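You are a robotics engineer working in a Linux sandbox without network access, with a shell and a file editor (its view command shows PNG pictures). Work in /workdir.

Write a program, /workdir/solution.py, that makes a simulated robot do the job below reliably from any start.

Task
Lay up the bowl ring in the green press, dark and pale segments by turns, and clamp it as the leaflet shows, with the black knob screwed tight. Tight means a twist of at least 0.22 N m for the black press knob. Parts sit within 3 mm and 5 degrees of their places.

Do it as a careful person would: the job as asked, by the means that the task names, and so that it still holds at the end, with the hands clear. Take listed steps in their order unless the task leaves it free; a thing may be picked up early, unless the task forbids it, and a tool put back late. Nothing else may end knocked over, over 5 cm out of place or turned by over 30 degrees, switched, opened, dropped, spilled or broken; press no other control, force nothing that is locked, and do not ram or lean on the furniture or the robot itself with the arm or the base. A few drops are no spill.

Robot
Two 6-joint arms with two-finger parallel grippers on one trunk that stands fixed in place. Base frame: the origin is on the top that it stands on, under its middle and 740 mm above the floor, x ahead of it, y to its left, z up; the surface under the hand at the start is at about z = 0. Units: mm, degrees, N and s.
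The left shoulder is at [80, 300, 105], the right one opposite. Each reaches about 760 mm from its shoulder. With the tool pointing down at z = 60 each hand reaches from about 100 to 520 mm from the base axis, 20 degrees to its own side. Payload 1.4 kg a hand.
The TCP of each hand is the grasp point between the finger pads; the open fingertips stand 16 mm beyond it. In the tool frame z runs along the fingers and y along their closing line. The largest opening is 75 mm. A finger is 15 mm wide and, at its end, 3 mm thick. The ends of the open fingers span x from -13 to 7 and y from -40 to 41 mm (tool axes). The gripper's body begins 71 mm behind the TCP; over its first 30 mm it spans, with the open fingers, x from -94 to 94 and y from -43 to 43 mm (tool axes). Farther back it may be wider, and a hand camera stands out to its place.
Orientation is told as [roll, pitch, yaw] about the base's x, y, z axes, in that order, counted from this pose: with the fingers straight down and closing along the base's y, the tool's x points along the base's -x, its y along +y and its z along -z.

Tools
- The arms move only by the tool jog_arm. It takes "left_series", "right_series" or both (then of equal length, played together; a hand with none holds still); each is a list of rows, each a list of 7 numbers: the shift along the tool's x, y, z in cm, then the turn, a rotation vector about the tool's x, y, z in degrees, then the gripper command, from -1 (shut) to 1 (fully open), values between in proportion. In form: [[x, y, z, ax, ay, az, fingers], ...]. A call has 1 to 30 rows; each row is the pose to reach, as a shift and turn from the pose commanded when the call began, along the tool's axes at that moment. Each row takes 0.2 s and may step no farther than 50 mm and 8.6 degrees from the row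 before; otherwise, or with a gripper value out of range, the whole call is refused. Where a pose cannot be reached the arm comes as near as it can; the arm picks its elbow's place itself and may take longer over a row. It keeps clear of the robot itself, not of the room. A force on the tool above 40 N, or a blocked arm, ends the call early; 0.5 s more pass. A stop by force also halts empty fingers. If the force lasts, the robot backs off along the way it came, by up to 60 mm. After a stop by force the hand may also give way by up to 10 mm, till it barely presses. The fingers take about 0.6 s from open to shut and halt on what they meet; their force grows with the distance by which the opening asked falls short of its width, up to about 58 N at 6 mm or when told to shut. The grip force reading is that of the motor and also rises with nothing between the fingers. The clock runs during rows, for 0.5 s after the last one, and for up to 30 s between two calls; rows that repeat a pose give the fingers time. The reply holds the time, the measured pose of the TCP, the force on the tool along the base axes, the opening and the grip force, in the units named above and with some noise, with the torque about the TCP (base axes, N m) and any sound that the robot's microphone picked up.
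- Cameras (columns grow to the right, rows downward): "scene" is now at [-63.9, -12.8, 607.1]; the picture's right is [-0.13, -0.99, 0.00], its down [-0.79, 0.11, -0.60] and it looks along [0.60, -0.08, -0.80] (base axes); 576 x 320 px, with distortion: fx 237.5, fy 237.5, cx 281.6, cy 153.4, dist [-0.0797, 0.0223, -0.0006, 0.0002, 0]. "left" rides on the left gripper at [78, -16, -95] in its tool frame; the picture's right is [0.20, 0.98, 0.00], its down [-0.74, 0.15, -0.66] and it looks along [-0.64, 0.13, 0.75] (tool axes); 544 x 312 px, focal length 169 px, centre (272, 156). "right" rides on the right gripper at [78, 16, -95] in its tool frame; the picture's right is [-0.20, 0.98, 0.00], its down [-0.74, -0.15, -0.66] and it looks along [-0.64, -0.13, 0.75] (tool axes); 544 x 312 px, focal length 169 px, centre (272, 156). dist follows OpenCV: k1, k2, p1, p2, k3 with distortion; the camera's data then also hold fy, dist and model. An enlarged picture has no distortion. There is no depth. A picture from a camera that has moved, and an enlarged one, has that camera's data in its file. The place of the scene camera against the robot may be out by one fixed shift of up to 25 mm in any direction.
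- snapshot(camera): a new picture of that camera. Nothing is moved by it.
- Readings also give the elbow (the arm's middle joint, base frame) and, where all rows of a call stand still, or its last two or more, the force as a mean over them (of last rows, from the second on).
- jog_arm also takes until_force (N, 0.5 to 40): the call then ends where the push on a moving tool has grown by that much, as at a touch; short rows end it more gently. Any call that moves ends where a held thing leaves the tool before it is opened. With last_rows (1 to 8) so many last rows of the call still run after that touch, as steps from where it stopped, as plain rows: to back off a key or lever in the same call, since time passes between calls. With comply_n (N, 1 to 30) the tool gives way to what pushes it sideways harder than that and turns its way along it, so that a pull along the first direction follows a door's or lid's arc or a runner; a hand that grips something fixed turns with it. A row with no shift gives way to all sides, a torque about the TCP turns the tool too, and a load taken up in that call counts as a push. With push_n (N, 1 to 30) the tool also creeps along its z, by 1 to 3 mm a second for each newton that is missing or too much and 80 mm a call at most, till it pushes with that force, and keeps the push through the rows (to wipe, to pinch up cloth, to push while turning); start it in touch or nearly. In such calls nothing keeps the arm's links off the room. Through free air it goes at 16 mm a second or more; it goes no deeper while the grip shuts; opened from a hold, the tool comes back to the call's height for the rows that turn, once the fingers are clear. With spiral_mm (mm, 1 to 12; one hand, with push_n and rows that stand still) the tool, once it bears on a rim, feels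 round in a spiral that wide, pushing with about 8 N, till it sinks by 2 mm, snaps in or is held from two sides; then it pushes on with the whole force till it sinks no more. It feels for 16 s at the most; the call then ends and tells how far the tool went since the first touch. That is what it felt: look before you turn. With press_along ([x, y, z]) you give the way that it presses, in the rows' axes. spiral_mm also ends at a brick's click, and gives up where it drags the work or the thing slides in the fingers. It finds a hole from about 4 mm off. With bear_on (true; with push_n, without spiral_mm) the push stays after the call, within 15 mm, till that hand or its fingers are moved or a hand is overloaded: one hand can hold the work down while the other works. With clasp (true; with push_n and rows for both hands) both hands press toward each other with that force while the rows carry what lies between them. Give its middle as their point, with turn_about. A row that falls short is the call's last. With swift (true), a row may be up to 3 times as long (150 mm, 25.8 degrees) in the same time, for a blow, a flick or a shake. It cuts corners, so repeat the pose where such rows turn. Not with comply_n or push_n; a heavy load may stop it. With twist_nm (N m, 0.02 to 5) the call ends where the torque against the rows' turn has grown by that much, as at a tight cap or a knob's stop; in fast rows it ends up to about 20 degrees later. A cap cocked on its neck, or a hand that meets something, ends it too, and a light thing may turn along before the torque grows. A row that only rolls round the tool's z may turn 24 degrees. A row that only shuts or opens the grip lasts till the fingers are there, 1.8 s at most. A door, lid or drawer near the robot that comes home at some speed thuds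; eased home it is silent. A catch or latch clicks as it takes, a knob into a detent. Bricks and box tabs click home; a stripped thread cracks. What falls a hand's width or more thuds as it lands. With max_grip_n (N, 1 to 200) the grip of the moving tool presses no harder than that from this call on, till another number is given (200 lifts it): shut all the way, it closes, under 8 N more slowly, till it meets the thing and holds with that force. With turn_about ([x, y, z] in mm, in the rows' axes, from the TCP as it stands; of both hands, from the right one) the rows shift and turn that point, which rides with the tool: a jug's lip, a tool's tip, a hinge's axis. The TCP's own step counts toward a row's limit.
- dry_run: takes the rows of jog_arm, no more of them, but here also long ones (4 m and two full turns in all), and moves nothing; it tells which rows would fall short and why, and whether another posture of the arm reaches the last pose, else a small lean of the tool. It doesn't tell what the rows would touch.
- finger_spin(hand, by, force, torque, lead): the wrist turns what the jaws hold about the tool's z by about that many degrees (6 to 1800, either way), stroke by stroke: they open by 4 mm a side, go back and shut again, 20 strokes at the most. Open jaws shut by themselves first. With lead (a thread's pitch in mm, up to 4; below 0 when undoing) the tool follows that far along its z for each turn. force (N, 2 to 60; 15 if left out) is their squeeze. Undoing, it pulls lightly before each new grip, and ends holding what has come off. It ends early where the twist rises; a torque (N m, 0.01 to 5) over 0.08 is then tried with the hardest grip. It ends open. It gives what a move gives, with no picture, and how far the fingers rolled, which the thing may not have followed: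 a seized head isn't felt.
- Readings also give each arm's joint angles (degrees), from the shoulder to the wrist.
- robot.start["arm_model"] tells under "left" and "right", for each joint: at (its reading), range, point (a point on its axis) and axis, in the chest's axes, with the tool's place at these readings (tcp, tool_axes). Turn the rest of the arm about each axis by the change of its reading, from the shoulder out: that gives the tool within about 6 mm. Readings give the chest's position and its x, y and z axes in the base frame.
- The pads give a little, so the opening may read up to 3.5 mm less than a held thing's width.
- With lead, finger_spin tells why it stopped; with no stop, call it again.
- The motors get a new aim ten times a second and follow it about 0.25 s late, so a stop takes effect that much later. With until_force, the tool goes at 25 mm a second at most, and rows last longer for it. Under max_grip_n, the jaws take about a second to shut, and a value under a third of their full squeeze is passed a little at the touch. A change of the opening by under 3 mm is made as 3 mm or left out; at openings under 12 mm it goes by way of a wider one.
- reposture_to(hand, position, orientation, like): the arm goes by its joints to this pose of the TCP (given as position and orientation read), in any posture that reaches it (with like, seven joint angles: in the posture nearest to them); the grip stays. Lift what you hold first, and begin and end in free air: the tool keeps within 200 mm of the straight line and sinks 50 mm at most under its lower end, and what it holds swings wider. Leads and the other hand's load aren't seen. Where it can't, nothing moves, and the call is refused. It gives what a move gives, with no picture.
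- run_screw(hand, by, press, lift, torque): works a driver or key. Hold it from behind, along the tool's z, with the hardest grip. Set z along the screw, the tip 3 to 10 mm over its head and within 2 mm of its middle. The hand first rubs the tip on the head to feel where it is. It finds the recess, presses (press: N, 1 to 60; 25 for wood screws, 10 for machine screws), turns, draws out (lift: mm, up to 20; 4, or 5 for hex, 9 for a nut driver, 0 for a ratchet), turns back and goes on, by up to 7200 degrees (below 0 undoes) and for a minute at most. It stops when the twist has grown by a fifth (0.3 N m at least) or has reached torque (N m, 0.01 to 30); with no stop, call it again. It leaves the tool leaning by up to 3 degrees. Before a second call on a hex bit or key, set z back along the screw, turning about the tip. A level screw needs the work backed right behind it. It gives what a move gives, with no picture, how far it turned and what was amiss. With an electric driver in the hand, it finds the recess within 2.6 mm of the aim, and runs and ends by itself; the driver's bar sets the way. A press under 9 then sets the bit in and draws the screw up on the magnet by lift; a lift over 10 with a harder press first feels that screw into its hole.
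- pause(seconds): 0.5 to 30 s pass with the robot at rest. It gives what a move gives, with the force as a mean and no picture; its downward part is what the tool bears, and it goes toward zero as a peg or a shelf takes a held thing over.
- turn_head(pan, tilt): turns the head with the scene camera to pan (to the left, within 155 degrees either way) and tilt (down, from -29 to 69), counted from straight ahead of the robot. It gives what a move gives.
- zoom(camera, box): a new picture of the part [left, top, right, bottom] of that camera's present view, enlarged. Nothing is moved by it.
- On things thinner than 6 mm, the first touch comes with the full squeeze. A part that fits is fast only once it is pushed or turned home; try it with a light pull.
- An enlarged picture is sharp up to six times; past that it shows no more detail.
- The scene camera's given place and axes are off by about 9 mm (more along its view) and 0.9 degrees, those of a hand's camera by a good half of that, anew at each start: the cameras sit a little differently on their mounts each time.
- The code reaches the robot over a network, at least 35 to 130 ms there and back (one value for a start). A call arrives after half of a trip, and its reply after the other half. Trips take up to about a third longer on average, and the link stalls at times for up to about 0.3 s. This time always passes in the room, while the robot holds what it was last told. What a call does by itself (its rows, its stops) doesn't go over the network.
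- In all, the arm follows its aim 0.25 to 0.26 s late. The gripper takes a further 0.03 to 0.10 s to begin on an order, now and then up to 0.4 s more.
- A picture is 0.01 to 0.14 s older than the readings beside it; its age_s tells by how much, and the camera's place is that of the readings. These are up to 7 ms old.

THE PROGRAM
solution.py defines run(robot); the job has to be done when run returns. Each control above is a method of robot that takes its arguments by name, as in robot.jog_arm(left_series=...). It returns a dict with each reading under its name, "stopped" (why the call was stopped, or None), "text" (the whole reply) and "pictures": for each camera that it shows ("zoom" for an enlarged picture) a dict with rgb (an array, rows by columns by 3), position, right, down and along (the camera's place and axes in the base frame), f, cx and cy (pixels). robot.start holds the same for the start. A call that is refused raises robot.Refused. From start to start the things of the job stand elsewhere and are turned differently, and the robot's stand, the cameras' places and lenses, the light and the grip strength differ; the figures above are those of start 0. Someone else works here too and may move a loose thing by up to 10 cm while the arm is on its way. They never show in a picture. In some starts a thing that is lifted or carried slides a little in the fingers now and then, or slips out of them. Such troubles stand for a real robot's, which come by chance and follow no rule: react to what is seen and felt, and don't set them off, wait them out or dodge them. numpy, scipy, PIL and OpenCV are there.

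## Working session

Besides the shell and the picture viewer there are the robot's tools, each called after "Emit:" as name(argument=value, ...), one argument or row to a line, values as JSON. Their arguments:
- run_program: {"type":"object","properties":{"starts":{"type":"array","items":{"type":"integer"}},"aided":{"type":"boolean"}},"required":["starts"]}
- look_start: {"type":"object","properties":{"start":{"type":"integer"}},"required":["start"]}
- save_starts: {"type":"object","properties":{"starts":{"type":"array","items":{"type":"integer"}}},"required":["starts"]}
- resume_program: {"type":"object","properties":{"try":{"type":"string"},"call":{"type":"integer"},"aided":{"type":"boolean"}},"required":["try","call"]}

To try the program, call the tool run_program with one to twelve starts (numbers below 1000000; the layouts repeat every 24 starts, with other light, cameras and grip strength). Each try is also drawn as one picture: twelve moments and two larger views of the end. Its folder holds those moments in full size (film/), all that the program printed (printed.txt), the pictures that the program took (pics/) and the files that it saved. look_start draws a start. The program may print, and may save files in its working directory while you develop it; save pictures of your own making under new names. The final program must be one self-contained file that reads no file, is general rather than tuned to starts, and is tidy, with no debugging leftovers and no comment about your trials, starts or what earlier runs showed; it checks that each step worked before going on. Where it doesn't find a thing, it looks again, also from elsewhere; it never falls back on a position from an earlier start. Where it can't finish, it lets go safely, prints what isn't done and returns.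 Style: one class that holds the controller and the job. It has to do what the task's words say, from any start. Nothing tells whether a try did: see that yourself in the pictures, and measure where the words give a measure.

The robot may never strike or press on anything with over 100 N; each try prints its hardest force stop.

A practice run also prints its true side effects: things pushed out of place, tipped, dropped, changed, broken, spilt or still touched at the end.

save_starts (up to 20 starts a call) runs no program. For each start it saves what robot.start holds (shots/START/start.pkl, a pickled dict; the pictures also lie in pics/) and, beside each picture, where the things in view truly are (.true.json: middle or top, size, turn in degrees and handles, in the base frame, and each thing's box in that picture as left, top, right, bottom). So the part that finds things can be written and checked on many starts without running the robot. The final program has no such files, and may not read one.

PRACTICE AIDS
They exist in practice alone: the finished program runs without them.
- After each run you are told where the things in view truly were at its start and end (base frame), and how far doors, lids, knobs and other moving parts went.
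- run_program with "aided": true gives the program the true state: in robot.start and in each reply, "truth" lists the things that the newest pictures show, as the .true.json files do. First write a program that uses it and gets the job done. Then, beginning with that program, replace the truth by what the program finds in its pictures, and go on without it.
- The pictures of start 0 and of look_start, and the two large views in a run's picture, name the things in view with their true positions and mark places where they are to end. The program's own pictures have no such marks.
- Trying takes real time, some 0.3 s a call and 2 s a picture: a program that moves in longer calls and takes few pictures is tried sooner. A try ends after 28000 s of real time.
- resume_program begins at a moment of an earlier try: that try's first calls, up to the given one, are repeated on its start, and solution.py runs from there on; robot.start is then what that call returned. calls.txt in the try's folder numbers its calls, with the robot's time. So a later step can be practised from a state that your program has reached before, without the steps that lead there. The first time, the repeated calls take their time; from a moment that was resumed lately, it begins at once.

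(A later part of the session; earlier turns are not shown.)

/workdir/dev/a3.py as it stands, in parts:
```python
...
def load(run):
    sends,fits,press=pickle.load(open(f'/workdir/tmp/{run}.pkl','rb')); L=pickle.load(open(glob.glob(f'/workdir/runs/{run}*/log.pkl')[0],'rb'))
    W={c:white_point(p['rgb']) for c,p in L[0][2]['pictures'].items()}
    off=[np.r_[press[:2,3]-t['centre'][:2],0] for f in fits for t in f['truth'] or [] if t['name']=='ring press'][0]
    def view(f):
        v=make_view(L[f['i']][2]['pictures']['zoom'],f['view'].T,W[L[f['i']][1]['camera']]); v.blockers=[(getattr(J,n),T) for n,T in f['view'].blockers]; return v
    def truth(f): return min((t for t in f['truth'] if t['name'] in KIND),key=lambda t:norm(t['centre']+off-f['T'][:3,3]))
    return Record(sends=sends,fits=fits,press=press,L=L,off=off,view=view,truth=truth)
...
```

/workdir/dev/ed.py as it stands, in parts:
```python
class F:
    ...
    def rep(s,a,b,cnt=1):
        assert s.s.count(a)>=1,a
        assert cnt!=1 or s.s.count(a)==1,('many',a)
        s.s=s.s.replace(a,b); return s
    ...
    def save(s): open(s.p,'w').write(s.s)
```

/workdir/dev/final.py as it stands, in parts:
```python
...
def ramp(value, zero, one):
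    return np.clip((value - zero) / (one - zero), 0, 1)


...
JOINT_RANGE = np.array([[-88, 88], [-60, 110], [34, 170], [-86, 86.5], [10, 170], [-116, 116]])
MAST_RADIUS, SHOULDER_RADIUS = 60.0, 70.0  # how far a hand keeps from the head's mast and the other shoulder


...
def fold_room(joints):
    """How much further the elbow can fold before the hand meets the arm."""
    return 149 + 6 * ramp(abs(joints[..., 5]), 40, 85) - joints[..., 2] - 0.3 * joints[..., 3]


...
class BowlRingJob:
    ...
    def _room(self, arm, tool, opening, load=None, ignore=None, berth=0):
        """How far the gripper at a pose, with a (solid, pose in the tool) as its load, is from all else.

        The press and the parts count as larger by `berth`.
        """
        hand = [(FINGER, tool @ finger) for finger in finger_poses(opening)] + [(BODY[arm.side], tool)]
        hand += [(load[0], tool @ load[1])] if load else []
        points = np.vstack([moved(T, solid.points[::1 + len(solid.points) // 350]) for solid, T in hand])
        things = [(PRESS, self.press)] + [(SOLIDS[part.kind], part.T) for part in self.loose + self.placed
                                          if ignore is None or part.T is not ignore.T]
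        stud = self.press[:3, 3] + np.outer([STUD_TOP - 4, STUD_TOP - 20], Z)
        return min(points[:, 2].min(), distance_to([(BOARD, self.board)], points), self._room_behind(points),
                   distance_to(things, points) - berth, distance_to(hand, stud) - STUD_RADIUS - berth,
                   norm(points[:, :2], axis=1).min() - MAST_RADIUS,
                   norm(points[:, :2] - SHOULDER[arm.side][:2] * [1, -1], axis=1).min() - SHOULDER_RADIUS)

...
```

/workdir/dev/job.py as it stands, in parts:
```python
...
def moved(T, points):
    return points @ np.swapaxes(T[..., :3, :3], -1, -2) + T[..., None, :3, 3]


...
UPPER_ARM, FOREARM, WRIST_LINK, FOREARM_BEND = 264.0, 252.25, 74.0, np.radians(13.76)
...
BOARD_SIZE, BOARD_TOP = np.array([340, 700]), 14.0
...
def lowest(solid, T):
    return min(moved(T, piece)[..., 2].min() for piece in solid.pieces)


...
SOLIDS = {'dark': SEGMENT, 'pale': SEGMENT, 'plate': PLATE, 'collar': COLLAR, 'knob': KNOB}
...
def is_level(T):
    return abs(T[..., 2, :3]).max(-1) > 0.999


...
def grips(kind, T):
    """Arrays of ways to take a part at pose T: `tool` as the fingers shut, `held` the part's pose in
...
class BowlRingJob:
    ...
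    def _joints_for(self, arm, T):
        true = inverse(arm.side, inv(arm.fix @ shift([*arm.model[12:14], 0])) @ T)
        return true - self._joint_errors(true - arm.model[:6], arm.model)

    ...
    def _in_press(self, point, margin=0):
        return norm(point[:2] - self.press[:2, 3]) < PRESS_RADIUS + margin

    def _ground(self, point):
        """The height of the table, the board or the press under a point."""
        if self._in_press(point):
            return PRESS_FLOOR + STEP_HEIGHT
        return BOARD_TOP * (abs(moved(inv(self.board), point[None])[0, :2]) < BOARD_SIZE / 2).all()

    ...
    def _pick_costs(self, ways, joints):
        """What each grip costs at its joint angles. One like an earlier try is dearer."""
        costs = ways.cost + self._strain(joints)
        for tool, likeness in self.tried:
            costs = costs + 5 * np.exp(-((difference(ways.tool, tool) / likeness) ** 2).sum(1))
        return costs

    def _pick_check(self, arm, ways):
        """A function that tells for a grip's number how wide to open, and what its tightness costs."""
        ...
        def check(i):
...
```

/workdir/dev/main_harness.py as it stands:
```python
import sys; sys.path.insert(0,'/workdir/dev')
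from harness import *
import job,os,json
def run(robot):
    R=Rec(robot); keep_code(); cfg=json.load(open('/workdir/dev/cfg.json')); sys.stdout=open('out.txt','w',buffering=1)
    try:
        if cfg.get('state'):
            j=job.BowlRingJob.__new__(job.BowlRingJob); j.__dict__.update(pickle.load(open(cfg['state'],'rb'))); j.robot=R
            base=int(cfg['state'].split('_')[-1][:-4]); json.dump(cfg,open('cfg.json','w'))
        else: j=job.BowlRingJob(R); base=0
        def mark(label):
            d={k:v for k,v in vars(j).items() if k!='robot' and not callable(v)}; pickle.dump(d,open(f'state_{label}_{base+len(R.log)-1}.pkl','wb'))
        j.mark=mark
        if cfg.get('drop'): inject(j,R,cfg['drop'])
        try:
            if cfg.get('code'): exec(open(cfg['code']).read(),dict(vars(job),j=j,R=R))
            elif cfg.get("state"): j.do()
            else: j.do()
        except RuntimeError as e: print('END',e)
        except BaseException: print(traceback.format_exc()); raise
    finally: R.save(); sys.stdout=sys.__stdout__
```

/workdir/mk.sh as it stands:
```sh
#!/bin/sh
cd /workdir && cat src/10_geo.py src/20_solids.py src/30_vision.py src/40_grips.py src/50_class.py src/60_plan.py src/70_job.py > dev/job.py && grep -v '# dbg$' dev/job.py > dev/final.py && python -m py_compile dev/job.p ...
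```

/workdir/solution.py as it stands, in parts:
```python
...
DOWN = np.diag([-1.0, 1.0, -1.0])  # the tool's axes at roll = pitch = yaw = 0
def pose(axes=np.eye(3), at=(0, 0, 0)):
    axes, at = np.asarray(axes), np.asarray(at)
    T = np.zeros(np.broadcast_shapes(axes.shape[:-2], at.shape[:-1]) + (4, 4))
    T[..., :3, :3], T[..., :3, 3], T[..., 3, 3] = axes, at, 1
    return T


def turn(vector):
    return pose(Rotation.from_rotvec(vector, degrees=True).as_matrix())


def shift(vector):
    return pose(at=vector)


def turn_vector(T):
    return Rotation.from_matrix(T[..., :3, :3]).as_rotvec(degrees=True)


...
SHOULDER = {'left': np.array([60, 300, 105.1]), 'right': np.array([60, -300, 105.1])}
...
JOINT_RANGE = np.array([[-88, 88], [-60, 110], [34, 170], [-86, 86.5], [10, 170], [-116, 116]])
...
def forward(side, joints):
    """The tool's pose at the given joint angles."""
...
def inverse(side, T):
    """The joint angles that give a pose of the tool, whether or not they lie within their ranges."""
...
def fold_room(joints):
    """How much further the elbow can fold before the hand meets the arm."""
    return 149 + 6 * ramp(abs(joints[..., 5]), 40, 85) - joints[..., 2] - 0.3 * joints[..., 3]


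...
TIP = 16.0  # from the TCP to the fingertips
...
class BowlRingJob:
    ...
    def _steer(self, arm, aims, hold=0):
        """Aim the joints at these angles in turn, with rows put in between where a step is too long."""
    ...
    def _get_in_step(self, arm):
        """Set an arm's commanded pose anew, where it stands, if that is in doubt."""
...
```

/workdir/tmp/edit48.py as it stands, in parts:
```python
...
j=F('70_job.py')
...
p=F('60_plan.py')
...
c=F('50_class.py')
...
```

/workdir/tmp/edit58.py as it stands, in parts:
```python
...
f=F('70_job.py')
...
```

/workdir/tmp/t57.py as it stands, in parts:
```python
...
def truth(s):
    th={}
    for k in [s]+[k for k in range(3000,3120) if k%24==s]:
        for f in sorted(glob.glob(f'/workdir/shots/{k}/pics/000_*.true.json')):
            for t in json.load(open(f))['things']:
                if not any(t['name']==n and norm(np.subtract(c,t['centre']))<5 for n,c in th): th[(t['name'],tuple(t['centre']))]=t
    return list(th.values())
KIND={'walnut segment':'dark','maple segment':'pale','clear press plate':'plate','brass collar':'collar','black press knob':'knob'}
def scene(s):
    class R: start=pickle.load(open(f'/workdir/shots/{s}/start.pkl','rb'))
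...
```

```bash
cd /workdir && cat > dev/c_probe.py <<'EOF'
import pickle,sys
rng=np.random.default_rng(int(R.start['right_position'][0]*10))
out=[]
for arm in j.arms:
    side=arm.side; way=1 if side=='left' else -1
    j._get_in_step(arm)
    home=inverse(side,pose(DOWN,SHOULDER[side]*[1,1,0]+[230,0,70])@turn(15*Y))
    j._steer(arm,[home],hold=2); T0=forward(side,arm.aim); n=0
    while n<330:
        a=np.radians(rng.uniform(-35,35)); r=rng.uniform(55,170)
        tip=SHOULDER[side]*[1,1,0]+[r*np.cos(a),r*np.sin(a),rng.uniform(3,50)]
        lean=rng.uniform(0,55); d=rng.uniform(0,2*np.pi)
        T=shift(tip)@turn(lean*np.array([np.cos(d),np.sin(d),0]))@turn(rng.uniform(-180,180)*Z)@pose(DOWN)@shift(-TIP*Z)
        q=inverse(side,T)
        if np.minimum(q-JOINT_RANGE[:,0],JOINT_RANGE[:,1]-q).min()<1 or not -22<fold_room(q)<9: continue
        path=forward(side,np.linspace(arm.aim,q,5)[1:]); s=inv(T0)@path
        rows=np.c_[s[:,:3,3]/10,turn_vector(s),np.ones(len(s))]
        try: text=R._r.dry_run(**{side+'_series':rows.tolist()})['text']
        except R.Refused as e: text='REFUSED '+str(e)
        out.append((side,q,text)); n+=1
        if n<8: print(q,fold_room(q),text)
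pickle.dump(out,open('probe.pkl','wb'))
EOF
echo '{"code":"/workdir/dev/c_probe.py"}' > dev/cfg.json; cp dev/main_harness.py solution.py
```

```text
(no output)
```

Emit:
run_program(
  starts=[20,9],
  aided=true,
)

```text
start 20: the program ran to its end; ended at 40 s after 664 calls; force stops 0; side effects: none; picture: runs/044_start20/film.png
truly, at the start (base frame, mm): walnut segment middle [280.0, 80.0, 25.0], turned -90.0 degrees; maple segment middle [196.0, 49.0, 11.0], turned -133.0 degrees; walnut segment middle [234.0, -81.0, 25.0], turned -8.0 degrees; maple segment middle [337.0, 111.0, 25.0], turned 150.0 degrees; walnut segment middle [336.0, 47.0, 25.0], turned -38.0 degrees; maple segment middle [326.0, -97.0, 25.0], turned 8.0 degrees; walnut segment middle [475.0, 82.0, 25.0], turned 67.0 degrees; maple segment middle [217.0, -385.0, 20.0], turned 164.0 degrees; walnut segment middle [275.0, -445.0, 25.0], turned 82.0 degrees; maple segment middle [291.0, -511.0, 25.0], turned -134.0 degrees; clear press plate middle [460.0, -420.0, 33.0], turned -90.0 degrees; brass collar middle [561.0, -109.0, 19.0], turned 3.0 degrees; black press knob middle [390.0, -566.0, 25.0], turned -27.0 degrees; truck chassis middle [410.0, 550.0, 149.0], turned 92.0 degrees; truck chassis middle [410.0, 550.0, 167.0], turned 91.0 degrees; truck chassis middle [410.0, 550.0, 185.0], turned 92.0 degrees
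truly, at the end (base frame, mm): walnut segment middle [280.0, 80.0, 25.0], turned -90.0 degrees; maple segment middle [196.0, 49.0, 11.0], turned -133.0 degrees; walnut segment middle [234.0, -81.0, 25.0], turned -8.0 degrees; maple segment middle [337.0, 111.0, 25.0], turned 150.0 degrees; walnut segment middle [336.0, 47.0, 25.0], turned -38.0 degrees; maple segment middle [326.0, -97.0, 25.0], turned 8.0 degrees; walnut segment middle [475.0, 82.0, 25.0], turned 67.0 degrees; maple segment middle [217.0, -385.0, 20.0], turned 164.0 degrees; walnut segment middle [275.0, -445.0, 25.0], turned 82.0 degrees; maple segment middle [291.0, -511.0, 25.0], turned -134.0 degrees; clear press plate middle [460.0, -420.0, 33.0], turned -90.0 degrees; brass collar middle [561.0, -109.0, 19.0], turned 3.0 degrees; black press knob middle [390.0, -566.0, 25.0], turned -27.0 degrees; ring press middle [370.0, -220.0, 57.0], turned -90.0 degrees; bowl ring board middle [400.0, -220.0, 11.0], turned -90.0 degrees; large toy wheel middle [133.0, 477.0, 151.0], turned 89.0 degrees

start 9: the program ran to its end; ended at 53 s after 664 calls; force stops 0; side effects: none; picture: runs/044_start9/film.png
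truly, at the start (base frame, mm): walnut segment middle [211.0, 39.0, 19.0], turned 28.0 degrees; maple segment middle [280.0, 5.0, 25.0], turned 90.0 degrees; walnut segment middle [251.0, -85.0, 25.0], turned -149.0 degrees; maple segment middle [345.0, 109.0, 25.0], turned 13.0 degrees; walnut segment middle [358.0, -1.0, 25.0], turned 84.0 degrees; maple segment middle [346.0, -70.0, 25.0], turned -90.0 degrees; walnut segment middle [442.0, 123.0, 25.0], turned 19.0 degrees; walnut segment middle [216.0, -484.0, 19.0], turned -149.0 degrees; maple segment middle [260.0, -594.0, 11.0], turned -5.0 degrees; clear press plate middle [460.0, -420.0, 33.0], turned -90.0 degrees; brass collar middle [519.0, -173.0, 19.0], turned -24.0 degrees; black press knob middle [387.0, -563.0, 25.0], turned -159.0 degrees; ring press middle [370.0, -220.0, 57.0], turned -90.0 degrees; bowl ring board middle [400.0, -220.0, 11.0], turned -90.0 degrees; truck chassis middle [410.0, 550.0, 149.0], turned 92.0 degrees; truck chassis middle [410.0, 550.0, 167.0], turned 91.0 degrees
truly, at the end (base frame, mm): walnut segment middle [211.0, 39.0, 19.0], turned 28.0 degrees; maple segment middle [280.0, 5.0, 25.0], turned 90.0 degrees; walnut segment middle [251.0, -85.0, 25.0], turned -149.0 degrees; maple segment middle [345.0, 109.0, 25.0], turned 13.0 degrees; walnut segment middle [358.0, -1.0, 25.0], turned 84.0 degrees; maple segment middle [346.0, -70.0, 25.0], turned -90.0 degrees; walnut segment middle [442.0, 123.0, 25.0], turned 19.0 degrees; maple segment middle [215.0, -403.0, 19.0], turned -151.0 degrees; walnut segment middle [216.0, -484.0, 19.0], turned -149.0 degrees; maple segment middle [260.0, -594.0, 11.0], turned -5.0 degrees; clear press plate middle [460.0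, -420.0, 33.0], turned -90.0 degrees; brass collar middle [519.0, -173.0, 19.0], turned -24.0 degrees; black press knob middle [387.0, -563.0, 25.0], turned -159.0 degrees; ring press middle [370.0, -220.0, 57.0], turned -90.0 degrees; bowl ring board middle [400.0, -220.0, 11.0], turned -90.0 degrees; truck chassis middle [410.0, 550.0, 149.0], turned 92.0 degrees
```

```bash
cd /workdir && cp dev/final_043.py solution.py; echo '{}' > dev/cfg.json; head -c 2500 runs/044_start20/out.txt
```

```text
[-30.1 -24.  144.9  52.8  86.5  30. ] -11.732642542477139 every row is in reach
[ 14.4 -10.5 144.7  67.3 101.5 -17.5] -15.93298953271588 left hand would fall short: row 4 (row 4: the arm would meet the robot's body; short by 4.0 mm and 1.0 degrees; no clear posture reaches the last pose from here; it does with the tool turned by [-14.0, 3.0, 4.0] degrees about the base axes)
[-23.2  -4.6 128.2  62.9  82.   -9.9] 1.959667355978361 every row is in reach
[ 18.2 -13.1 130.   64.2  88.1   3.2] -0.3005892191700461 every row is in reach
[-24.1 -22.2 148.6  58.7  80.4   3.7] -17.15864785049963 left hand would fall short: row 3, 4 (row 3: the arm would meet the robot's body; short by 18.0 mm and 4.0 degrees; no clear posture reaches the last pose from here)
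[ -4.7 -40.2 147.5  73.2  78.8 -35.6] -20.443287806276047 left hand would fall short: row 4 (row 4: the arm would meet the robot's body; short by 23.0 mm and 5.0 degrees; no clear posture reaches the last pose from here)
[-53.7 -14.9 140.5  76.   59.2 -68.4] -10.52520868748569 every row is in reach
[ -4.7 -23.6 139.6  69.2  91.8 -48.2] -10.243138455350554 every row is in reach
[-24.4 -40.5 149.1  71.5  88.2  60.7] -18.811276973655804 right hand would fall short: row 3, 4 (row 3: the arm would meet the robot's body; short by 3.0 mm and 2.0 degrees; no clear posture reaches the last pose from here)
[ 28.   22.  127.9  80.5  98.2 -24.2] -3.0423604209076736 every row is in reach
[ -7.3 -13.3 148.4  54.1  68.1  63.7] -12.439606154470447 every row is in reach
[-44.4 -24.4 145.7  61.2  44.  -46. ] -14.28529651720179 right hand would fall short: row 3, 4 (row 3: the arm would meet the robot's body; short by 4.0 mm and 3.0 degrees; no clear posture reaches the last pose from here; it does with the tool turned by [-5.0, 25.0, 16.0] degrees about the base axes)
[-10.9  13.3 129.3  73.   73.1  41.2] -2.018616044281192 every row is in reach
[  4.3  -5.7 134.6  63.3  95.7  15.7] -4.57674352249823 every row is in reach
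```

```bash
cd /workdir && cat > tmp/t65.py <<'EOF'
import sys,pickle,glob,re,collections; sys.path.insert(0,'/workdir/dev')
import job; from job import *
import matplotlib; matplotlib.use('Agg'); import matplotlib.pyplot as plt
D=[e for f in glob.glob('/workdir/runs/044_*/probe.pkl') for e in pickle.load(open(f,'rb'))]
print(collections.Counter(re.sub(r'[-\d.]+','',t)[:110].split(';')[0].split('(')[-1] for _,_,t in D).most_common(8))
Q=np.array([q*([-1,1,1,1,-1,-1] if s=='left' else 1)+([0,0,0,0,180,0] if s=='left' else 0) for s,q,_ in D]); Q0=np.array([q for _,q,_ in D])
ok=np.array(['in reach' in t for _,_,t in D]); f=fold_room(Q0)
pickle.dump((Q,Q0,ok,[s for s,_,_ in D]),open('/workdir/tmp/probe.pkl','wb'))
fig,ax=plt.subplots(2,3,figsize=(13,7))
for a,k in zip(ax.ravel(),range(6)):
    a.scatter(Q[ok,k],f[ok],s=5,c='g'); a.scatter(Q[~ok,k],f[~ok],s=7,c='r'); a.set_title(f'J{k+1}')
plt.tight_layout(); plt.savefig('/workdir/tmp/probe.png',dpi=80)
EOF
python tmp/t65.py
```

```text
Traceback (most recent call last):
  File "/workdir/tmp/t65.py", line 3, in <module>
    import matplotlib; matplotlib.use('Agg'); import matplotlib.pyplot as plt
    ^^^^^^^^^^^^^^^^^
ModuleNotFoundError: No module named 'matplotlib'
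```

View /workdir/tmp/probe.png

```text
The path /workdir/tmp/probe.png does not exist. Please provide a valid path.
```

```bash
cd /workdir && cat > tmp/t65.py <<'EOF'
import sys,pickle,glob,re,collections; sys.path.insert(0,'/workdir/dev')
import job; from job import *
D=[e for f in glob.glob('/workdir/runs/044_*/probe.pkl') for e in pickle.load(open(f,'rb'))]
print(collections.Counter(re.sub(r'[-\d.]+','',t)[:130].split(';')[0].split('(')[-1] for _,_,t in D).most_common(8))
Q=np.array([q*([-1,1,1,1,-1,-1] if s=='left' else 1)+np.array([0,0,0,0,180,0] if s=='left' else 0) for s,q,_ in D]); Q0=np.array([q for _,q,_ in D])
ok=np.array(['in reach' in t for _,_,t in D]); f=fold_room(Q0)
pickle.dump((Q,Q0,ok,[s for s,_,_ in D]),open('/workdir/tmp/probe.pkl','wb'))
img=np.full((560,1200,3),255,np.uint8)
for k in range(6):
    x0,y0=400*(k%3),280*(k//3); lo,hi=Q[:,k].min(),Q[:,k].max()
    for lev in (0,-10,-20): cv2.line(img,(x0,int(y0+80-lev*8)),(x0+390,int(y0+80-lev*8)),(200,200,200))
    for q,ff,o in zip(Q[:,k],f,ok): cv2.circle(img,(int(x0+10+370*(q-lo)/(hi-lo)),int(y0+80-ff*8)),2,(0,160,0) if o else (0,0,255),-1)
    cv2.putText(img,f'J{k+1} {lo:.0f}..{hi:.0f}',(x0+10,y0+272),0,0.5,(0,0,0))
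cv2.imwrite('/workdir/tmp/probe.png',img)
EOF
python tmp/t65.py
```

```text
[('every row is in reach', 679), ("row : the arm would meet the robot's body", 641)]
```

View /workdir/tmp/probe.png

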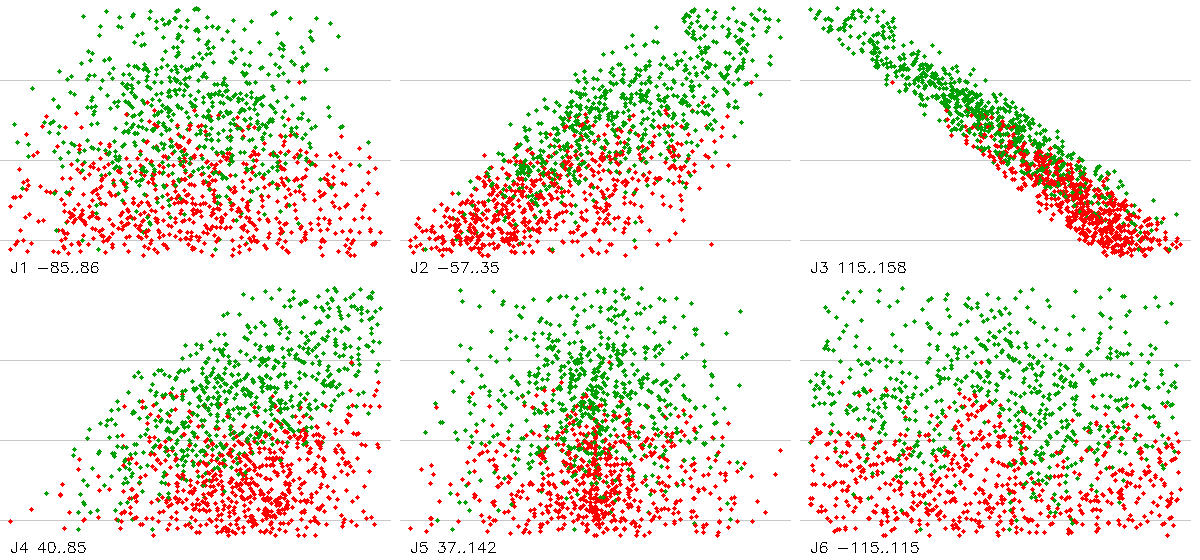

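```bash
cd /workdir && cat > tmp/t66.py <<'EOF'
import sys,pickle; sys.path.insert(0,'/workdir/dev')
import job; from job import *
from scipy.optimize import minimize
np.set_printoptions(precision=1,suppress=True,linewidth=200)
Q,Q0,ok,sides=pickle.load(open('/workdir/tmp/probe.pkl','rb')); left=np.array([s=='left' for s in sides])
def frame(Q):
    q=Q.copy(); q[:,0]=0; T=forward('right',q); T[:,:3,3]-=SHOULDER['right']; return T
Qc=Q0.copy()
T=frame(Q0); b=np.radians(Q0[:,1]); up=np.c_[np.sin(b),0*b,np.cos(b)]
way=np.where(left,-1,1)
def seg(P,a,d,L):
    t=np.clip(((P-a)*d).sum(-1),0,L); return norm(P-a-t[...,None]*d,axis=-1)
def parts(p):
    pts=np.array([p[0:3],[p[3],p[4],p[5]],[p[3],-p[4],p[5]],[0,p[6],10],[0,-p[6],10],[p[7],p[8],p[9]],[p[7],-p[8],p[9]]])
    P=np.einsum('nij,nkj->nki',T[:,:3,:3],pts[None]*np.c_[np.ones(len(T)),way,np.ones(len(T))][:,None])+T[:,None,:3,3]
    r=np.array([p[10],p[11],p[11],p[12],p[12],p[13],p[13]])
    d1=seg(P,np.array([p[14],0,-105.]),Z,p[15])-r
    d2=seg(P,np.array([20.,0,0]),up[:,None],264)-r-p[16]
    return np.c_[d1,d2]
def clear(p): return parts(p).min(1)
p0=np.array([85,16,-100, 0,40,-100, 40, -90,40,-75, 65,45,40,45, 0,105,0.])
def loss(p):
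    d=parts(p); c=-np.log(np.exp(-d.clip(-60,200)/2).sum(1))*2
    return np.logaddexp(0,-np.where(ok,1,-1)*c/3).mean()+2e-5*((p-p0)**2).sum()/10
r=minimize(loss,p0,method='BFGS'); p=r.x; c=clear(p)
print(p,r.fun,'acc',((c>0)==ok).mean(),'worst blocked',np.sort(c[~ok])[-8:],'worst ok',np.sort(c[ok])[:5])
print('binding',np.bincount(parts(p).argmin(1)[abs(c)<10],minlength=14))
EOF
python tmp/t66.py
```

```text
[  76.    17.7 -109.8  -12.4   46.4  -69.8   37.6  -73.1   43.6  -71.4   56.    61.5   49.    60.7    8.5  105.     8. ] 0.1381948441707047 acc 0.9568181818181818 worst blocked [12.2 12.7 13.8 17.  17.4 18.8 26.9 31.3] worst ok [-9.3 -6.4 -5.2 -4.2 -4. ]
binding [  0   0   0  17  20   2   2 129  59  72   3   3  17  16]
```

```bash
cd /workdir && cat > tmp/t67.py <<'EOF'
"""Monte Carlo: can a part that the co-worker moved still be picked?"""
import sys; sys.path.insert(0,'/workdir/tmp')
from t57 import *
def feasible(j,part):
    best=-99
    for arm in j.arms:
        ways=grips(part.kind,part.T); q=j._joints_for(arm,ways.tool); c=j._pick_costs(ways,q); check=j._pick_check(arm,ways)
        for i in np.argsort(c)[:1500]:
            if c[i]==np.inf: break
            if check(i)[0]: return c[i]+check(i)[1]
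    return np.inf
def one(s):
    j=scene(s); rng=np.random.default_rng(s); out=[]
    for part in j.loose:
        if part.kind=='plate': continue
        T0=part.T; solid=SOLIDS[part.kind]
        for n in range(int(sys.argv[1])):
            a=rng.uniform(0,2*np.pi); T=shift(rng.uniform(45,100)*np.array([np.cos(a),np.sin(a),0]))@T0
            if not is_level(T): T=shift(T[:3,3])@turn(rng.uniform(0,360)*Z)
            p=T[:3,3]; loc=abs(moved(inv(j.board),p[None])[0,:2])-BOARD_SIZE/2
            r=min(norm(p[:2]-S[:2]) for S in SHOULDER.values())
            if j._in_press(p,25) or -12<loc.max()<25 or r<85 or any(norm((o.T-T)[:2,3])<SOLIDS[o.kind].radius+25 for o in j.loose if o is not part): continue
            T[2,3]+=j._ground(p)-lowest(solid,T); part.T=T
            hard=r<165 or loc.max()>0 or p[0]>520
            out.append((s,part.kind,*p[:2].round(),round(r),round(T[2,2]),feasible(j,part) if hard else 0))
        part.T=T0
    return out
if __name__=='__main__':
    with Pool(2) as p: R=[x for r in p.imap(one,range(24)) for x in r]
    bad=[x for x in R if x[-1]==np.inf]; print(len(R),len(bad))
    for x in bad[:int(sys.argv[2])]: print(*x[:-1],end=' | ')
    print(); print('near own base',sum(x[4]<165 for x in bad),'of',sum(x[4]<165 for x in R),'other',sum(x[4]>=165 for x in bad))
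EOF
nproc; time python tmp/t67.py 30 120
```

```text
2
4504 84
1 pale 155.0 -366.0 116 1 | 2 dark 167.0 335.0 112 0 | 2 collar 660.0 119.0 627 1 | 2 collar 683.0 -9.0 687 1 | 2 collar 667.0 -16.0 670 1 | 2 collar 724.0 24.0 719 1 | 2 collar 701.0 24.0 698 1 | 2 collar 718.0 79.0 694 1 | 2 collar 651.0 -21.0 653 1 | 2 collar 672.0 1.0 681 1 | 2 collar 685.0 -21.0 684 1 | 2 collar 688.0 17.0 689 1 | 2 collar 685.0 21.0 684 1 | 2 collar 669.0 148.0 628 1 | 2 collar 716.0 17.0 715 1 | 2 collar 679.0 116.0 646 1 | 3 collar 670.0 -140.0 631 1 | 3 collar 673.0 -150.0 631 1 | 4 collar 617.0 -32.0 618 1 | 5 dark 182.0 329.0 126 1 | 5 dark 177.0 345.0 125 1 | 5 collar 664.0 58.0 651 1 | 5 collar 657.0 -27.0 656 1 | 5 collar 659.0 -4.0 668 1 | 6 pale 167.0 351.0 119 0 | 7 collar 671.0 -311.0 611 1 | 7 collar 693.0 -260.0 635 1 | 7 collar 660.0 -284.0 601 1 | 7 collar 702.0 -246.0 644 1 | 10 collar 676.0 55.0 662 1 | 10 collar 669.0 149.0 627 1 | 10 collar 697.0 90.0 671 1 | 10 collar 663.0 193.0 612 1 | 10 collar 695.0 195.0 643 1 | 10 collar 674.0 138.0 635 1 | 10 collar 663.0 182.0 615 1 | 10 collar 665.0 96.0 638 1 | 10 collar 698.0 84.0 673 1 | 10 collar 699.0 139.0 659 1 | 10 collar 697.0 82.0 674 1 | 11 pale 147.0 -343.0 97 0 | 11 pale 149.0 -336.0 96 0 | 11 pale 157.0 -340.0 105 0 | 12 pale 73.0 -437.0 138 0 | 12 pale 103.0 -408.0 117 0 | 12 collar 567.0 -217.0 513 1 | 15 collar 706.0 94.0 678 1 | 15 collar 665.0 142.0 625 1 | 15 collar 662.0 148.0 621 1 | 15 collar 660.0 26.0 660 1 | 15 collar 697.0 122.0 661 1 | 15 collar 677.0 163.0 632 1 | 16 collar 664.0 353.0 607 1 | 16 collar 682.0 327.0 622 1 | 16 collar 668.0 311.0 608 1 | 16 collar 679.0 292.0 619 1 | 16 collar 671.0 297.0 611 1 | 16 collar 704.0 362.0 647 1 | 18 dark 162.0 294.0 102 1 | 18 dark 161.0 292.0 101 1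 | 19 collar 685.0 -234.0 628 1 | 19 collar 680.0 -240.0 623 1 | 20 pale 145.0 -319.0 87 1 | 20 pale 159.0 -339.0 106 1 | 20 pale 150.0 -351.0 104 1 | 20 collar 628.0 -120.0 596 1 | 20 collar 649.0 -129.0 613 1 | 20 collar 652.0 -103.0 624 1 | 20 collar 624.0 -100.0 599 1 | 20 collar 642.0 -75.0 624 1 | 20 collar 638.0 -89.0 615 1 | 20 collar 615.0 -128.0 581 1 | 20 collar 652.0 -83.0 631 1 | 20 collar 614.0 -155.0 573 1 | 21 collar 649.0 -51.0 639 1 | 21 collar 626.0 -21.0 631 1 | 21 collar 616.0 -109.0 588 1 | 22 collar 667.0 298.0 607 1 | 22 collar 677.0 268.0 617 1 | 22 collar 668.0 291.0 609 1 | 22 collar 689.0 247.0 632 1 | 22 collar 685.0 319.0 625 1 | 22 collar 687.0 235.0 630 1 | 22 collar 683.0 232.0 626 1 | 
near own base 15 of 208 other 69
real	0m41.373s
user	1m20.339s
sys	0m0.580s
```

```bash
cd /workdir && cat > tmp/t68.py <<'EOF'
import sys,glob,pickle,json; sys.path.insert(0,'/workdir/tmp')
from t57 import *
np.set_printoptions(precision=0,suppress=True,linewidth=200)
TH={s:[t for t in truth(s) if t['name'] in KIND] for s in range(24)}
n=0
for f in sorted(glob.glob('/workdir/runs/0[024]*_start*/log.pkl')):
    run=f.split('/')[-2]; s=int(run.split('start')[1])
    if run[:3] not in('007','022','023','025','027','029','041'): continue
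    log=pickle.load(open(f,'rb')); n+=1
    if 'truth' not in log[0][2]: continue
    init=TH[s%24]; held=[]; found=None
    for name,k,r in log:
        for side in ('left','right'):
            if side+'_position' in r and r[side+'_position'][2]<70: held.append(r[side+'_position'])
        tr=r.get('truth'); tr=tr['things'] if isinstance(tr,dict) else tr
        for t in tr or []:
            if t['name'] not in KIND: continue
            c=np.array(t['centre'])
            if min(norm(c-o['centre']) for o in init if o['name']==t['name'])>12 and (not held or norm((np.array(held)-c)[:,:2],axis=1).min()>30) and c[2]<36:
                cands=[o for o in init if o['name']==t['name'] and norm(c-o['centre'])<115]
                if not cands: continue
                o=min(cands,key=lambda o:abs((o['yaw']-t['yaw']+180)%360-180))
                found=(t['name'][:6],np.array(o['centre']),'->',c,'d',round(norm((c-o['centre'])[:2])),'dyaw',round((t['yaw']-o['yaw']+180)%360-180),'t',r.get('t'),'tools',np.array(r.get('left_position',[0])),np.array(r.get('right_position',[0]))); break
        if found: break
    if found: print(run,*found)
print(n)
EOF
python tmp/t68.py; python - <<'EOF'
import json,glob
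for s in (1,2,7,10,12,20):
    for f in glob.glob(f'/workdir/shots/{s}/pics/000_scene.true.json'):
        for t in json.load(open(f))['things']:
            if t['centre'][0]>600 and abs(t['centre'][1])<600 and 'collar' not in t['name']: print(s,t['name'],t['centre'],t.get('size'),t['yaw'])
EOF
```

```text
10 bowl ring leaflet [768.0, 129.0, 133.0] [420.0, 193.0, 265.0] -94.0Traceback (most recent call last):
  File "/workdir/tmp/t68.py", line 12, in <module>
    for name,k,r in log:
        ^^^^^^^^
ValueError: too many values to unpack (expected 3)
```

```bash
cd /workdir && sed -i 's/for name,k,r in log:/for name,k,r,*_ in log:/' tmp/t68.py && python tmp/t68.py
```

```text
007_start12 walnut [361. 113.  25.] -> [365.  87.  25.] d 26 dyaw 2 t 25.9 tools [360. 112.  98.] [ 174. -546.  138.]
007_start13 brass  [517. -84.  19.] -> [ 547. -126.   19.] d 52 dyaw -1 t 79.5 tools [329. 298. 139.] [510. -88.  83.]
007_start16 walnut [268. -72.  21.] -> [226.  -2.  11.] d 82 dyaw -13 t 65.6 tools [174. 545. 138.] [268. -72.  84.]
022_start10 walnut [245. 299.  11.] -> [196. 213.  11.] d 99 dyaw 0 t 134.0 tools [254. 317.  83.] [ 200. -538.  255.]
022_start5 maple  [396. 280.  25.] -> [480. 332.  25.] d 99 dyaw 2 t 67.4 tools [380. 429.  98.] [ 200. -541.  255.]
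023_start1 walnut [332.  27.  25.] -> [383.  -3.  25.] d 59 dyaw 3 t 63.3 tools [195. 537. 254.] [323.  27.  67.]
023_start3 clear  [ 510. -420.   33.] -> [ 504. -369.   33.] d 51 dyaw 4 t 427.0 tools [199. 545. 255.] [ 484. -312.  152.]
025_start10 walnut [480. 455.  25.] -> [474. 350.  25.] d 105 dyaw -118 t 164.5 tools [435. 353.  54.] [ 191. -526.  293.]
025_start14 maple  [396. 280.  25.] -> [319. 272.  25.] d 77 dyaw 8 t 39.7 tools [306. 433. 100.] [ 188. -528.  294.]
025_start16 maple  [325. -20.  25.] -> [393. -59.  25.] d 78 dyaw 111 t 504.4 tools [317. -39.  95.] [ 193. -529.  299.]
027_start29 maple  [256. -23.  11.] -> [325. -33.  25.] d 70 dyaw -160 t 386.1 tools [298. -20.  56.] [ 191. -526.  294.]
027_start37 walnut [ 251. -489.   11.] -> [ 216. -473.   11.] d 38 dyaw 70 t 262.7 tools [190. 524. 293.] [ 259. -487.   46.]
027_start42 brass  [567.  78.  19.] -> [590.  15.  19.] d 67 dyaw 0 t 758.2 tools [548.  83.  82.] [ 189. -527.  293.]
029_start48 walnut [372.  26.  25.] -> [415. -51.  25.] d 88 dyaw -13 t 58.8 tools [189. 527. 294.] [ 386. -158.   88.]
029_start49 maple  [346. -70.  25.] -> [ 265. -141.   25.] d 108 dyaw 36 t 291.6 tools [191. 528. 295.] [ 286. -217.   90.]
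029_start51 walnut [262. -38.  19.] -> [209.  31.  11.] d 87 dyaw 9 t 99.2 tools [192. 529. 297.] [251. -41.  82.]
029_start53 maple  [454. 474.  25.] -> [490. 388.  25.] d 93 dyaw -5 t 351.0 tools [482. 172.  86.] [ 191. -525.  294.]
029_start54 maple  [396. 280.  25.] -> [322. 229.  25.] d 90 dyaw 4 t 41.1 tools [391. 378.  98.] [ 190. -525.  296.]
029_start55 maple  [330.   5.  25.] -> [387. -32.  25.] d 68 dyaw -3 t 403.4 tools [194. 529. 295.] [382. -68.  51.]
029_start57 walnut [251. -85.  25.] -> [ 304. -115.   25.] d 61 dyaw 178 t 55.7 tools [192. 530. 297.] [ 313. -192.   90.]
041_start3011 walnut [ 275. -445.   25.] -> [ 341. -472.   25.] d 71 dyaw 8 t 44.9 tools [189. 526. 297.] [ 275. -456.   97.]
041_start3012 maple  [286. 105.  25.] -> [236.  50.  25.] d 74 dyaw 109 t 412.9 tools [192. 528. 293.] [198.  21.  98.]
041_start3091 walnut [524.  52.  25.] -> [509. -40.  25.] d 93 dyaw 6 t 129.7 tools [192. 527. 297.] [507.  37.  94.]
58
```

```bash
cd /workdir && cat > tmp/t69.py <<'EOF'
"""fit of an angular fold model: bulges of the hand against the upper arm"""
import sys,pickle; sys.path.insert(0,'/workdir/dev')
import job; from job import *
from scipy.optimize import minimize
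np.set_printoptions(precision=1,suppress=True,linewidth=200)
Q,Q0,ok,sides=pickle.load(open('/workdir/tmp/probe.pkl','rb')); left=np.array([s=='left' for s in sides])
def room(q,B,way=None):
    T=forward('right',q*[0,0,1,1,1,1]); pts=B[None,:,:3]*(np.ones((len(q),1,3)) if way is None else np.c_[np.ones(len(q)),way,np.ones(len(q))][:,None])
    x,y,z=np.moveaxis(moved(T,pts)-SHOULDER['right']-[20,0,UPPER_ARM],-1,0)
    return np.degrees(np.arctan2(x,-z)-np.sqrt(np.maximum(B[:,3]**2-y**2,0))/np.hypot(x,z))
T=forward('right',Q0); tips=moved(T,np.array([[0,38,10],[0,-38,10]]))-SHOULDER['right']; tipr=norm(tips[...,:2],axis=2).min(1)
for lo in range(40,90,5): m=(tipr>=lo)&(tipr<lo+5)&(fold_room(Q0)>-8); print(lo,m.sum(),ok[m].sum(),end=' | ')
use=tipr>70; way=np.where(left,-1,1)
for name,mk,p0,w in (('sided',lambda p:np.array([p[0:4],p[4:8],p[4:8]*[1,-1,1,1],p[8:12],p[8:12]*[1,-1,1,1]]),[76,18,-110,64,-12,46,-70,69,-73,44,-71,69],way),
               ('sym',lambda p:np.array([p[0:4],p[0:4]*[1,-1,1,1],p[4:8],p[4:8]*[1,-1,1,1],p[8:12],p[8:12]*[1,-1,1,1]]),[76,18,-110,64,-12,46,-70,69,-73,44,-71,69],None)):
    p0=np.array(p0,float)
    def loss(p):
        d=room(Q0[use],mk(p),None if w is None else w[use]); c=-np.log(np.exp(-d.clip(-20,40)*2).sum(1))/2
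        return (np.logaddexp(0,-np.where(ok[use],1,-1)*c/0.7)*np.where(ok[use],1,3)).mean()+3e-6*((p-p0)**2).sum()
    p=minimize(loss,p0,method='BFGS').x.round(); c=room(Q0[use],mk(p),None if w is None else w[use]).min(1); o=ok[use]
    print('\n',name,p,'acc',((c>0)==o).mean(),'blocked',np.sort(c[~o])[-10:],'ok',np.sort(c[o])[:5]); 
    for m in (1.5,2.5): print(' share of reachable kept at margin',m,(c[o]>m).mean(),'old',(fold_room(Q0[use])[o]>0).mean())
    bad=np.flatnonzero(~o&(c>2)); print(np.c_[Q0[use][bad],c[bad],tipr[use][bad],left[use][bad]])
EOF
python tmp/t69.py
```

```text
40 2 0 | 45 4 0 | 50 4 1 | 55 10 5 | 60 11 9 | 65 14 14 | 70 13 11 | 75 14 12 | 80 21 19 | 85 25 24 | 
 sided [  80.   17. -110.   64.   -4.   50.  -63.   57.  -65.   37.  -70.   78.] acc 0.9282945736434108 blocked [0.7 0.7 0.8 1.2 2.1 2.2 2.2 2.5 5.6 7.9] ok [-6.5 -5.8 -5.4 -4.5 -4.1]
 share of reachable kept at margin 1.5 0.7866043613707165 old 0.2585669781931464
 share of reachable kept at margin 2.5 0.7242990654205608 old 0.2585669781931464
[[ 68.2  21.8 134.7  72.3 110.6 -61.    7.9 101.1   1. ]
 [-63.    7.3 139.6  72.   75.8  69.7   2.5  85.4   0. ]
 [-76.6  -0.2 142.9  65.6  62.   77.    2.2 134.6   1. ]
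 [-77.7  -5.3 150.3  55.2  55.8  45.    2.1 116.8   0. ]
 [-83.3  -3.7 146.9  56.   62.6  33.7   2.2 100.1   0. ]
 [ 67.9  20.2 133.3  76.  109.4 -30.9   5.6  71.5   0. ]]

 sym [  75.   11. -106.   63.   -0.   64.  -71.   50.  -69.   36.  -59.   74.] acc 0.8653100775193798 blocked [1.3 1.6 1.7 1.9 2.  2.2 2.4 3.  5.4 7.9] ok [-10.1  -9.9  -9.1  -8.8  -8.3]
 share of reachable kept at margin 1.5 0.7367601246105919 old 0.2585669781931464
 share of reachable kept at margin 2.5 0.6666666666666666 old 0.2585669781931464
[[ 68.2  21.8 134.7  72.3 110.6 -61.    7.9 101.1   1. ]
 [-63.    7.3 139.6  72.   75.8  69.7   2.4  85.4   0. ]
 [-76.6  -0.2 142.9  65.6  62.   77.    2.2 134.6   1. ]
 [-48.6  27.8 124.7  82.   86.1   8.5   3.   78.2   1. ]
 [ 67.9  20.2 133.3  76.  109.4 -30.9   5.4  71.5   0. ]]
```

```bash
cd /workdir && cp -r src tmp/src_before61 && cat > tmp/edit61.py <<'EOF'
import sys; sys.path.insert(0,'/workdir/dev')
from ed import F
f=F('10_geo.py')
f.rep('''MAST_RADIUS, SHOULDER_RADIUS = 60.0, 70.0  # how far a hand keeps from the head's mast and the other shoulder
''','''MAST_RADIUS, SHOULDER_RADIUS = 60.0, 58.0  # how far a hand keeps from the head's mast and from the shoulders
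# The points of the hand that stand out most, in the tool frame, each with the room it needs from the upper arm's axis.
BULGES = np.array([[x, way * y, z, room] for x, y, z, room in ((75, 11, -106, 63), (0, 64, -71, 50), (-69, 36, -59, 74))
                   for way in (1, -1)])
''')
f.rep('''    """How much further the elbow can fold before the hand meets the arm."""
    return 149 + 6 * ramp(abs(joints[..., 5]), 40, 85) - joints[..., 2] - 0.3 * joints[..., 3]
''','''    """How much further the elbow can fold before the hand comes too near the upper arm."""
    elbow = SHOULDER['right'] + [20, 0, UPPER_ARM]
    x, y, z = np.moveaxis(moved(forward('right', joints * [0, 0, 1, 1, 1, 1]), BULGES[:, :3]) - elbow, -1, 0)
    needed = np.sqrt(np.maximum(BULGES[:, 3] ** 2 - y ** 2, 0))
    return np.degrees(np.arctan2(x, -z) % (2 * np.pi) - needed / np.hypot(x, z)).min(-1) - 3
''')
f.save()
f=F('50_class.py')
f.rep('''                   norm(points[:, :2] - SHOULDER[arm.side][:2] * [1, -1], axis=1).min() - SHOULDER_RADIUS)''',
'''                   *(norm((points - at)[:, :2], axis=1).min() - SHOULDER_RADIUS for at in SHOULDER.values()))''')
f.save()
EOF
cat > tmp/t70.py <<'EOF'
"""Monte Carlo near the base"""
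import sys; sys.path.insert(0,'/workdir/tmp')
from t57 import *
from t67 import feasible
def one(seed):
    j=scene((12,20,2)[seed%3]); rng=np.random.default_rng(seed); S=SHOULDER[j.main.side]; out=[]
    for n in range(25):
        r=rng.uniform(85,160); a=np.radians(rng.uniform(-60,60)); side=rng.random()<0.35
        T=shift([S[0]+r*np.cos(a),S[1]+r*np.sin(a),11])@turn(rng.uniform(0,360)*Z)@turn(side*rng.choice([-90,90])*Y)
        if T[0,3]>j.board[0,3]-195: continue
        part=Record(kind='pale',T=T,merit=2,seen=True); j.loose=[part]; res=[]
        for skews in ([0],[20,-20],[40,-40]):
            res.append(min(feasible(j,Record(kind='pale',T=shift(T[:3,3])@turn(k*Z)@shift(-T[:3,3])@T)) if not j.__setattr__('loose',[]) else 0 for k in skews))
        out.append((r,side,*np.minimum.accumulate(res)))
    return out
if __name__=='__main__':
    with Pool(2) as p: R=np.array([x for r in p.imap(one,range(24)) for x in r])
    for lo in range(85,160,15): m=(R[:,0]>=lo)&(R[:,0]<lo+15); print(lo,m.sum(),np.isfinite(R[m,2:]).mean(0).round(2))
EOF
echo old; python tmp/t70.py; python tmp/edit61.py && ./mk.sh >/dev/null && awk 'length>120' dev/final.py; echo new; python tmp/t70.py
```

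```text
old
85 110 [0.5 0.6 0.7]
100 102 [0.7 0.8 0.9]
115 91 [0.9 1.  1. ]
130 88 [1. 1. 1.]
145 78 [1. 1. 1.]
new
85 110 [0.9 1.  1. ]
100 102 [1. 1. 1.]
115 91 [1. 1. 1.]
130 88 [1. 1. 1.]
145 78 [1. 1. 1.]
```

```bash
cd /workdir && ls && ls src && cmp solution.py dev/final_043.py && echo same && wc -l dev/final.py && diff dev/final_043.py dev/final.py
```

```text
dev
mk.sh
mont.py
pics
runs
shots
solution.py
src
start0
tmp
tools_view.py
10_geo.py
20_solids.py
30_vision.py
40_grips.py
50_class.py
60_plan.py
70_job.py
same
1857 dev/final.py
74c74,77
< MAST_RADIUS, SHOULDER_RADIUS = 60.0, 70.0  # how far a hand keeps from the head's mast and the other shoulder
---
> MAST_RADIUS, SHOULDER_RADIUS = 60.0, 58.0  # how far a hand keeps from the head's mast and from the shoulders
> # The points of the hand that stand out most, in the tool frame, each with the room it needs from the upper arm's axis.
> BULGES = np.array([[x, way * y, z, room] for x, y, z, room in ((75, 11, -106, 63), (0, 64, -71, 50), (-69, 36, -59, 74))
>                    for way in (1, -1)])
123,124c126,130
<     """How much further the elbow can fold before the hand meets the arm."""
<     return 149 + 6 * ramp(abs(joints[..., 5]), 40, 85) - joints[..., 2] - 0.3 * joints[..., 3]
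---
>     """How much further the elbow can fold before the hand comes too near the upper arm."""
>     elbow = SHOULDER['right'] + [20, 0, UPPER_ARM]
>     x, y, z = np.moveaxis(moved(forward('right', joints * [0, 0, 1, 1, 1, 1]), BULGES[:, :3]) - elbow, -1, 0)
>     needed = np.sqrt(np.maximum(BULGES[:, 3] ** 2 - y ** 2, 0))
>     return np.degrees(np.arctan2(x, -z) % (2 * np.pi) - needed / np.hypot(x, z)).min(-1) - 3
877c883
<                    norm(points[:, :2] - SHOULDER[arm.side][:2] * [1, -1], axis=1).min() - SHOULDER_RADIUS)
---
>                    *(norm((points - at)[:, :2], axis=1).min() - SHOULDER_RADIUS for at in SHOULDER.values()))
```

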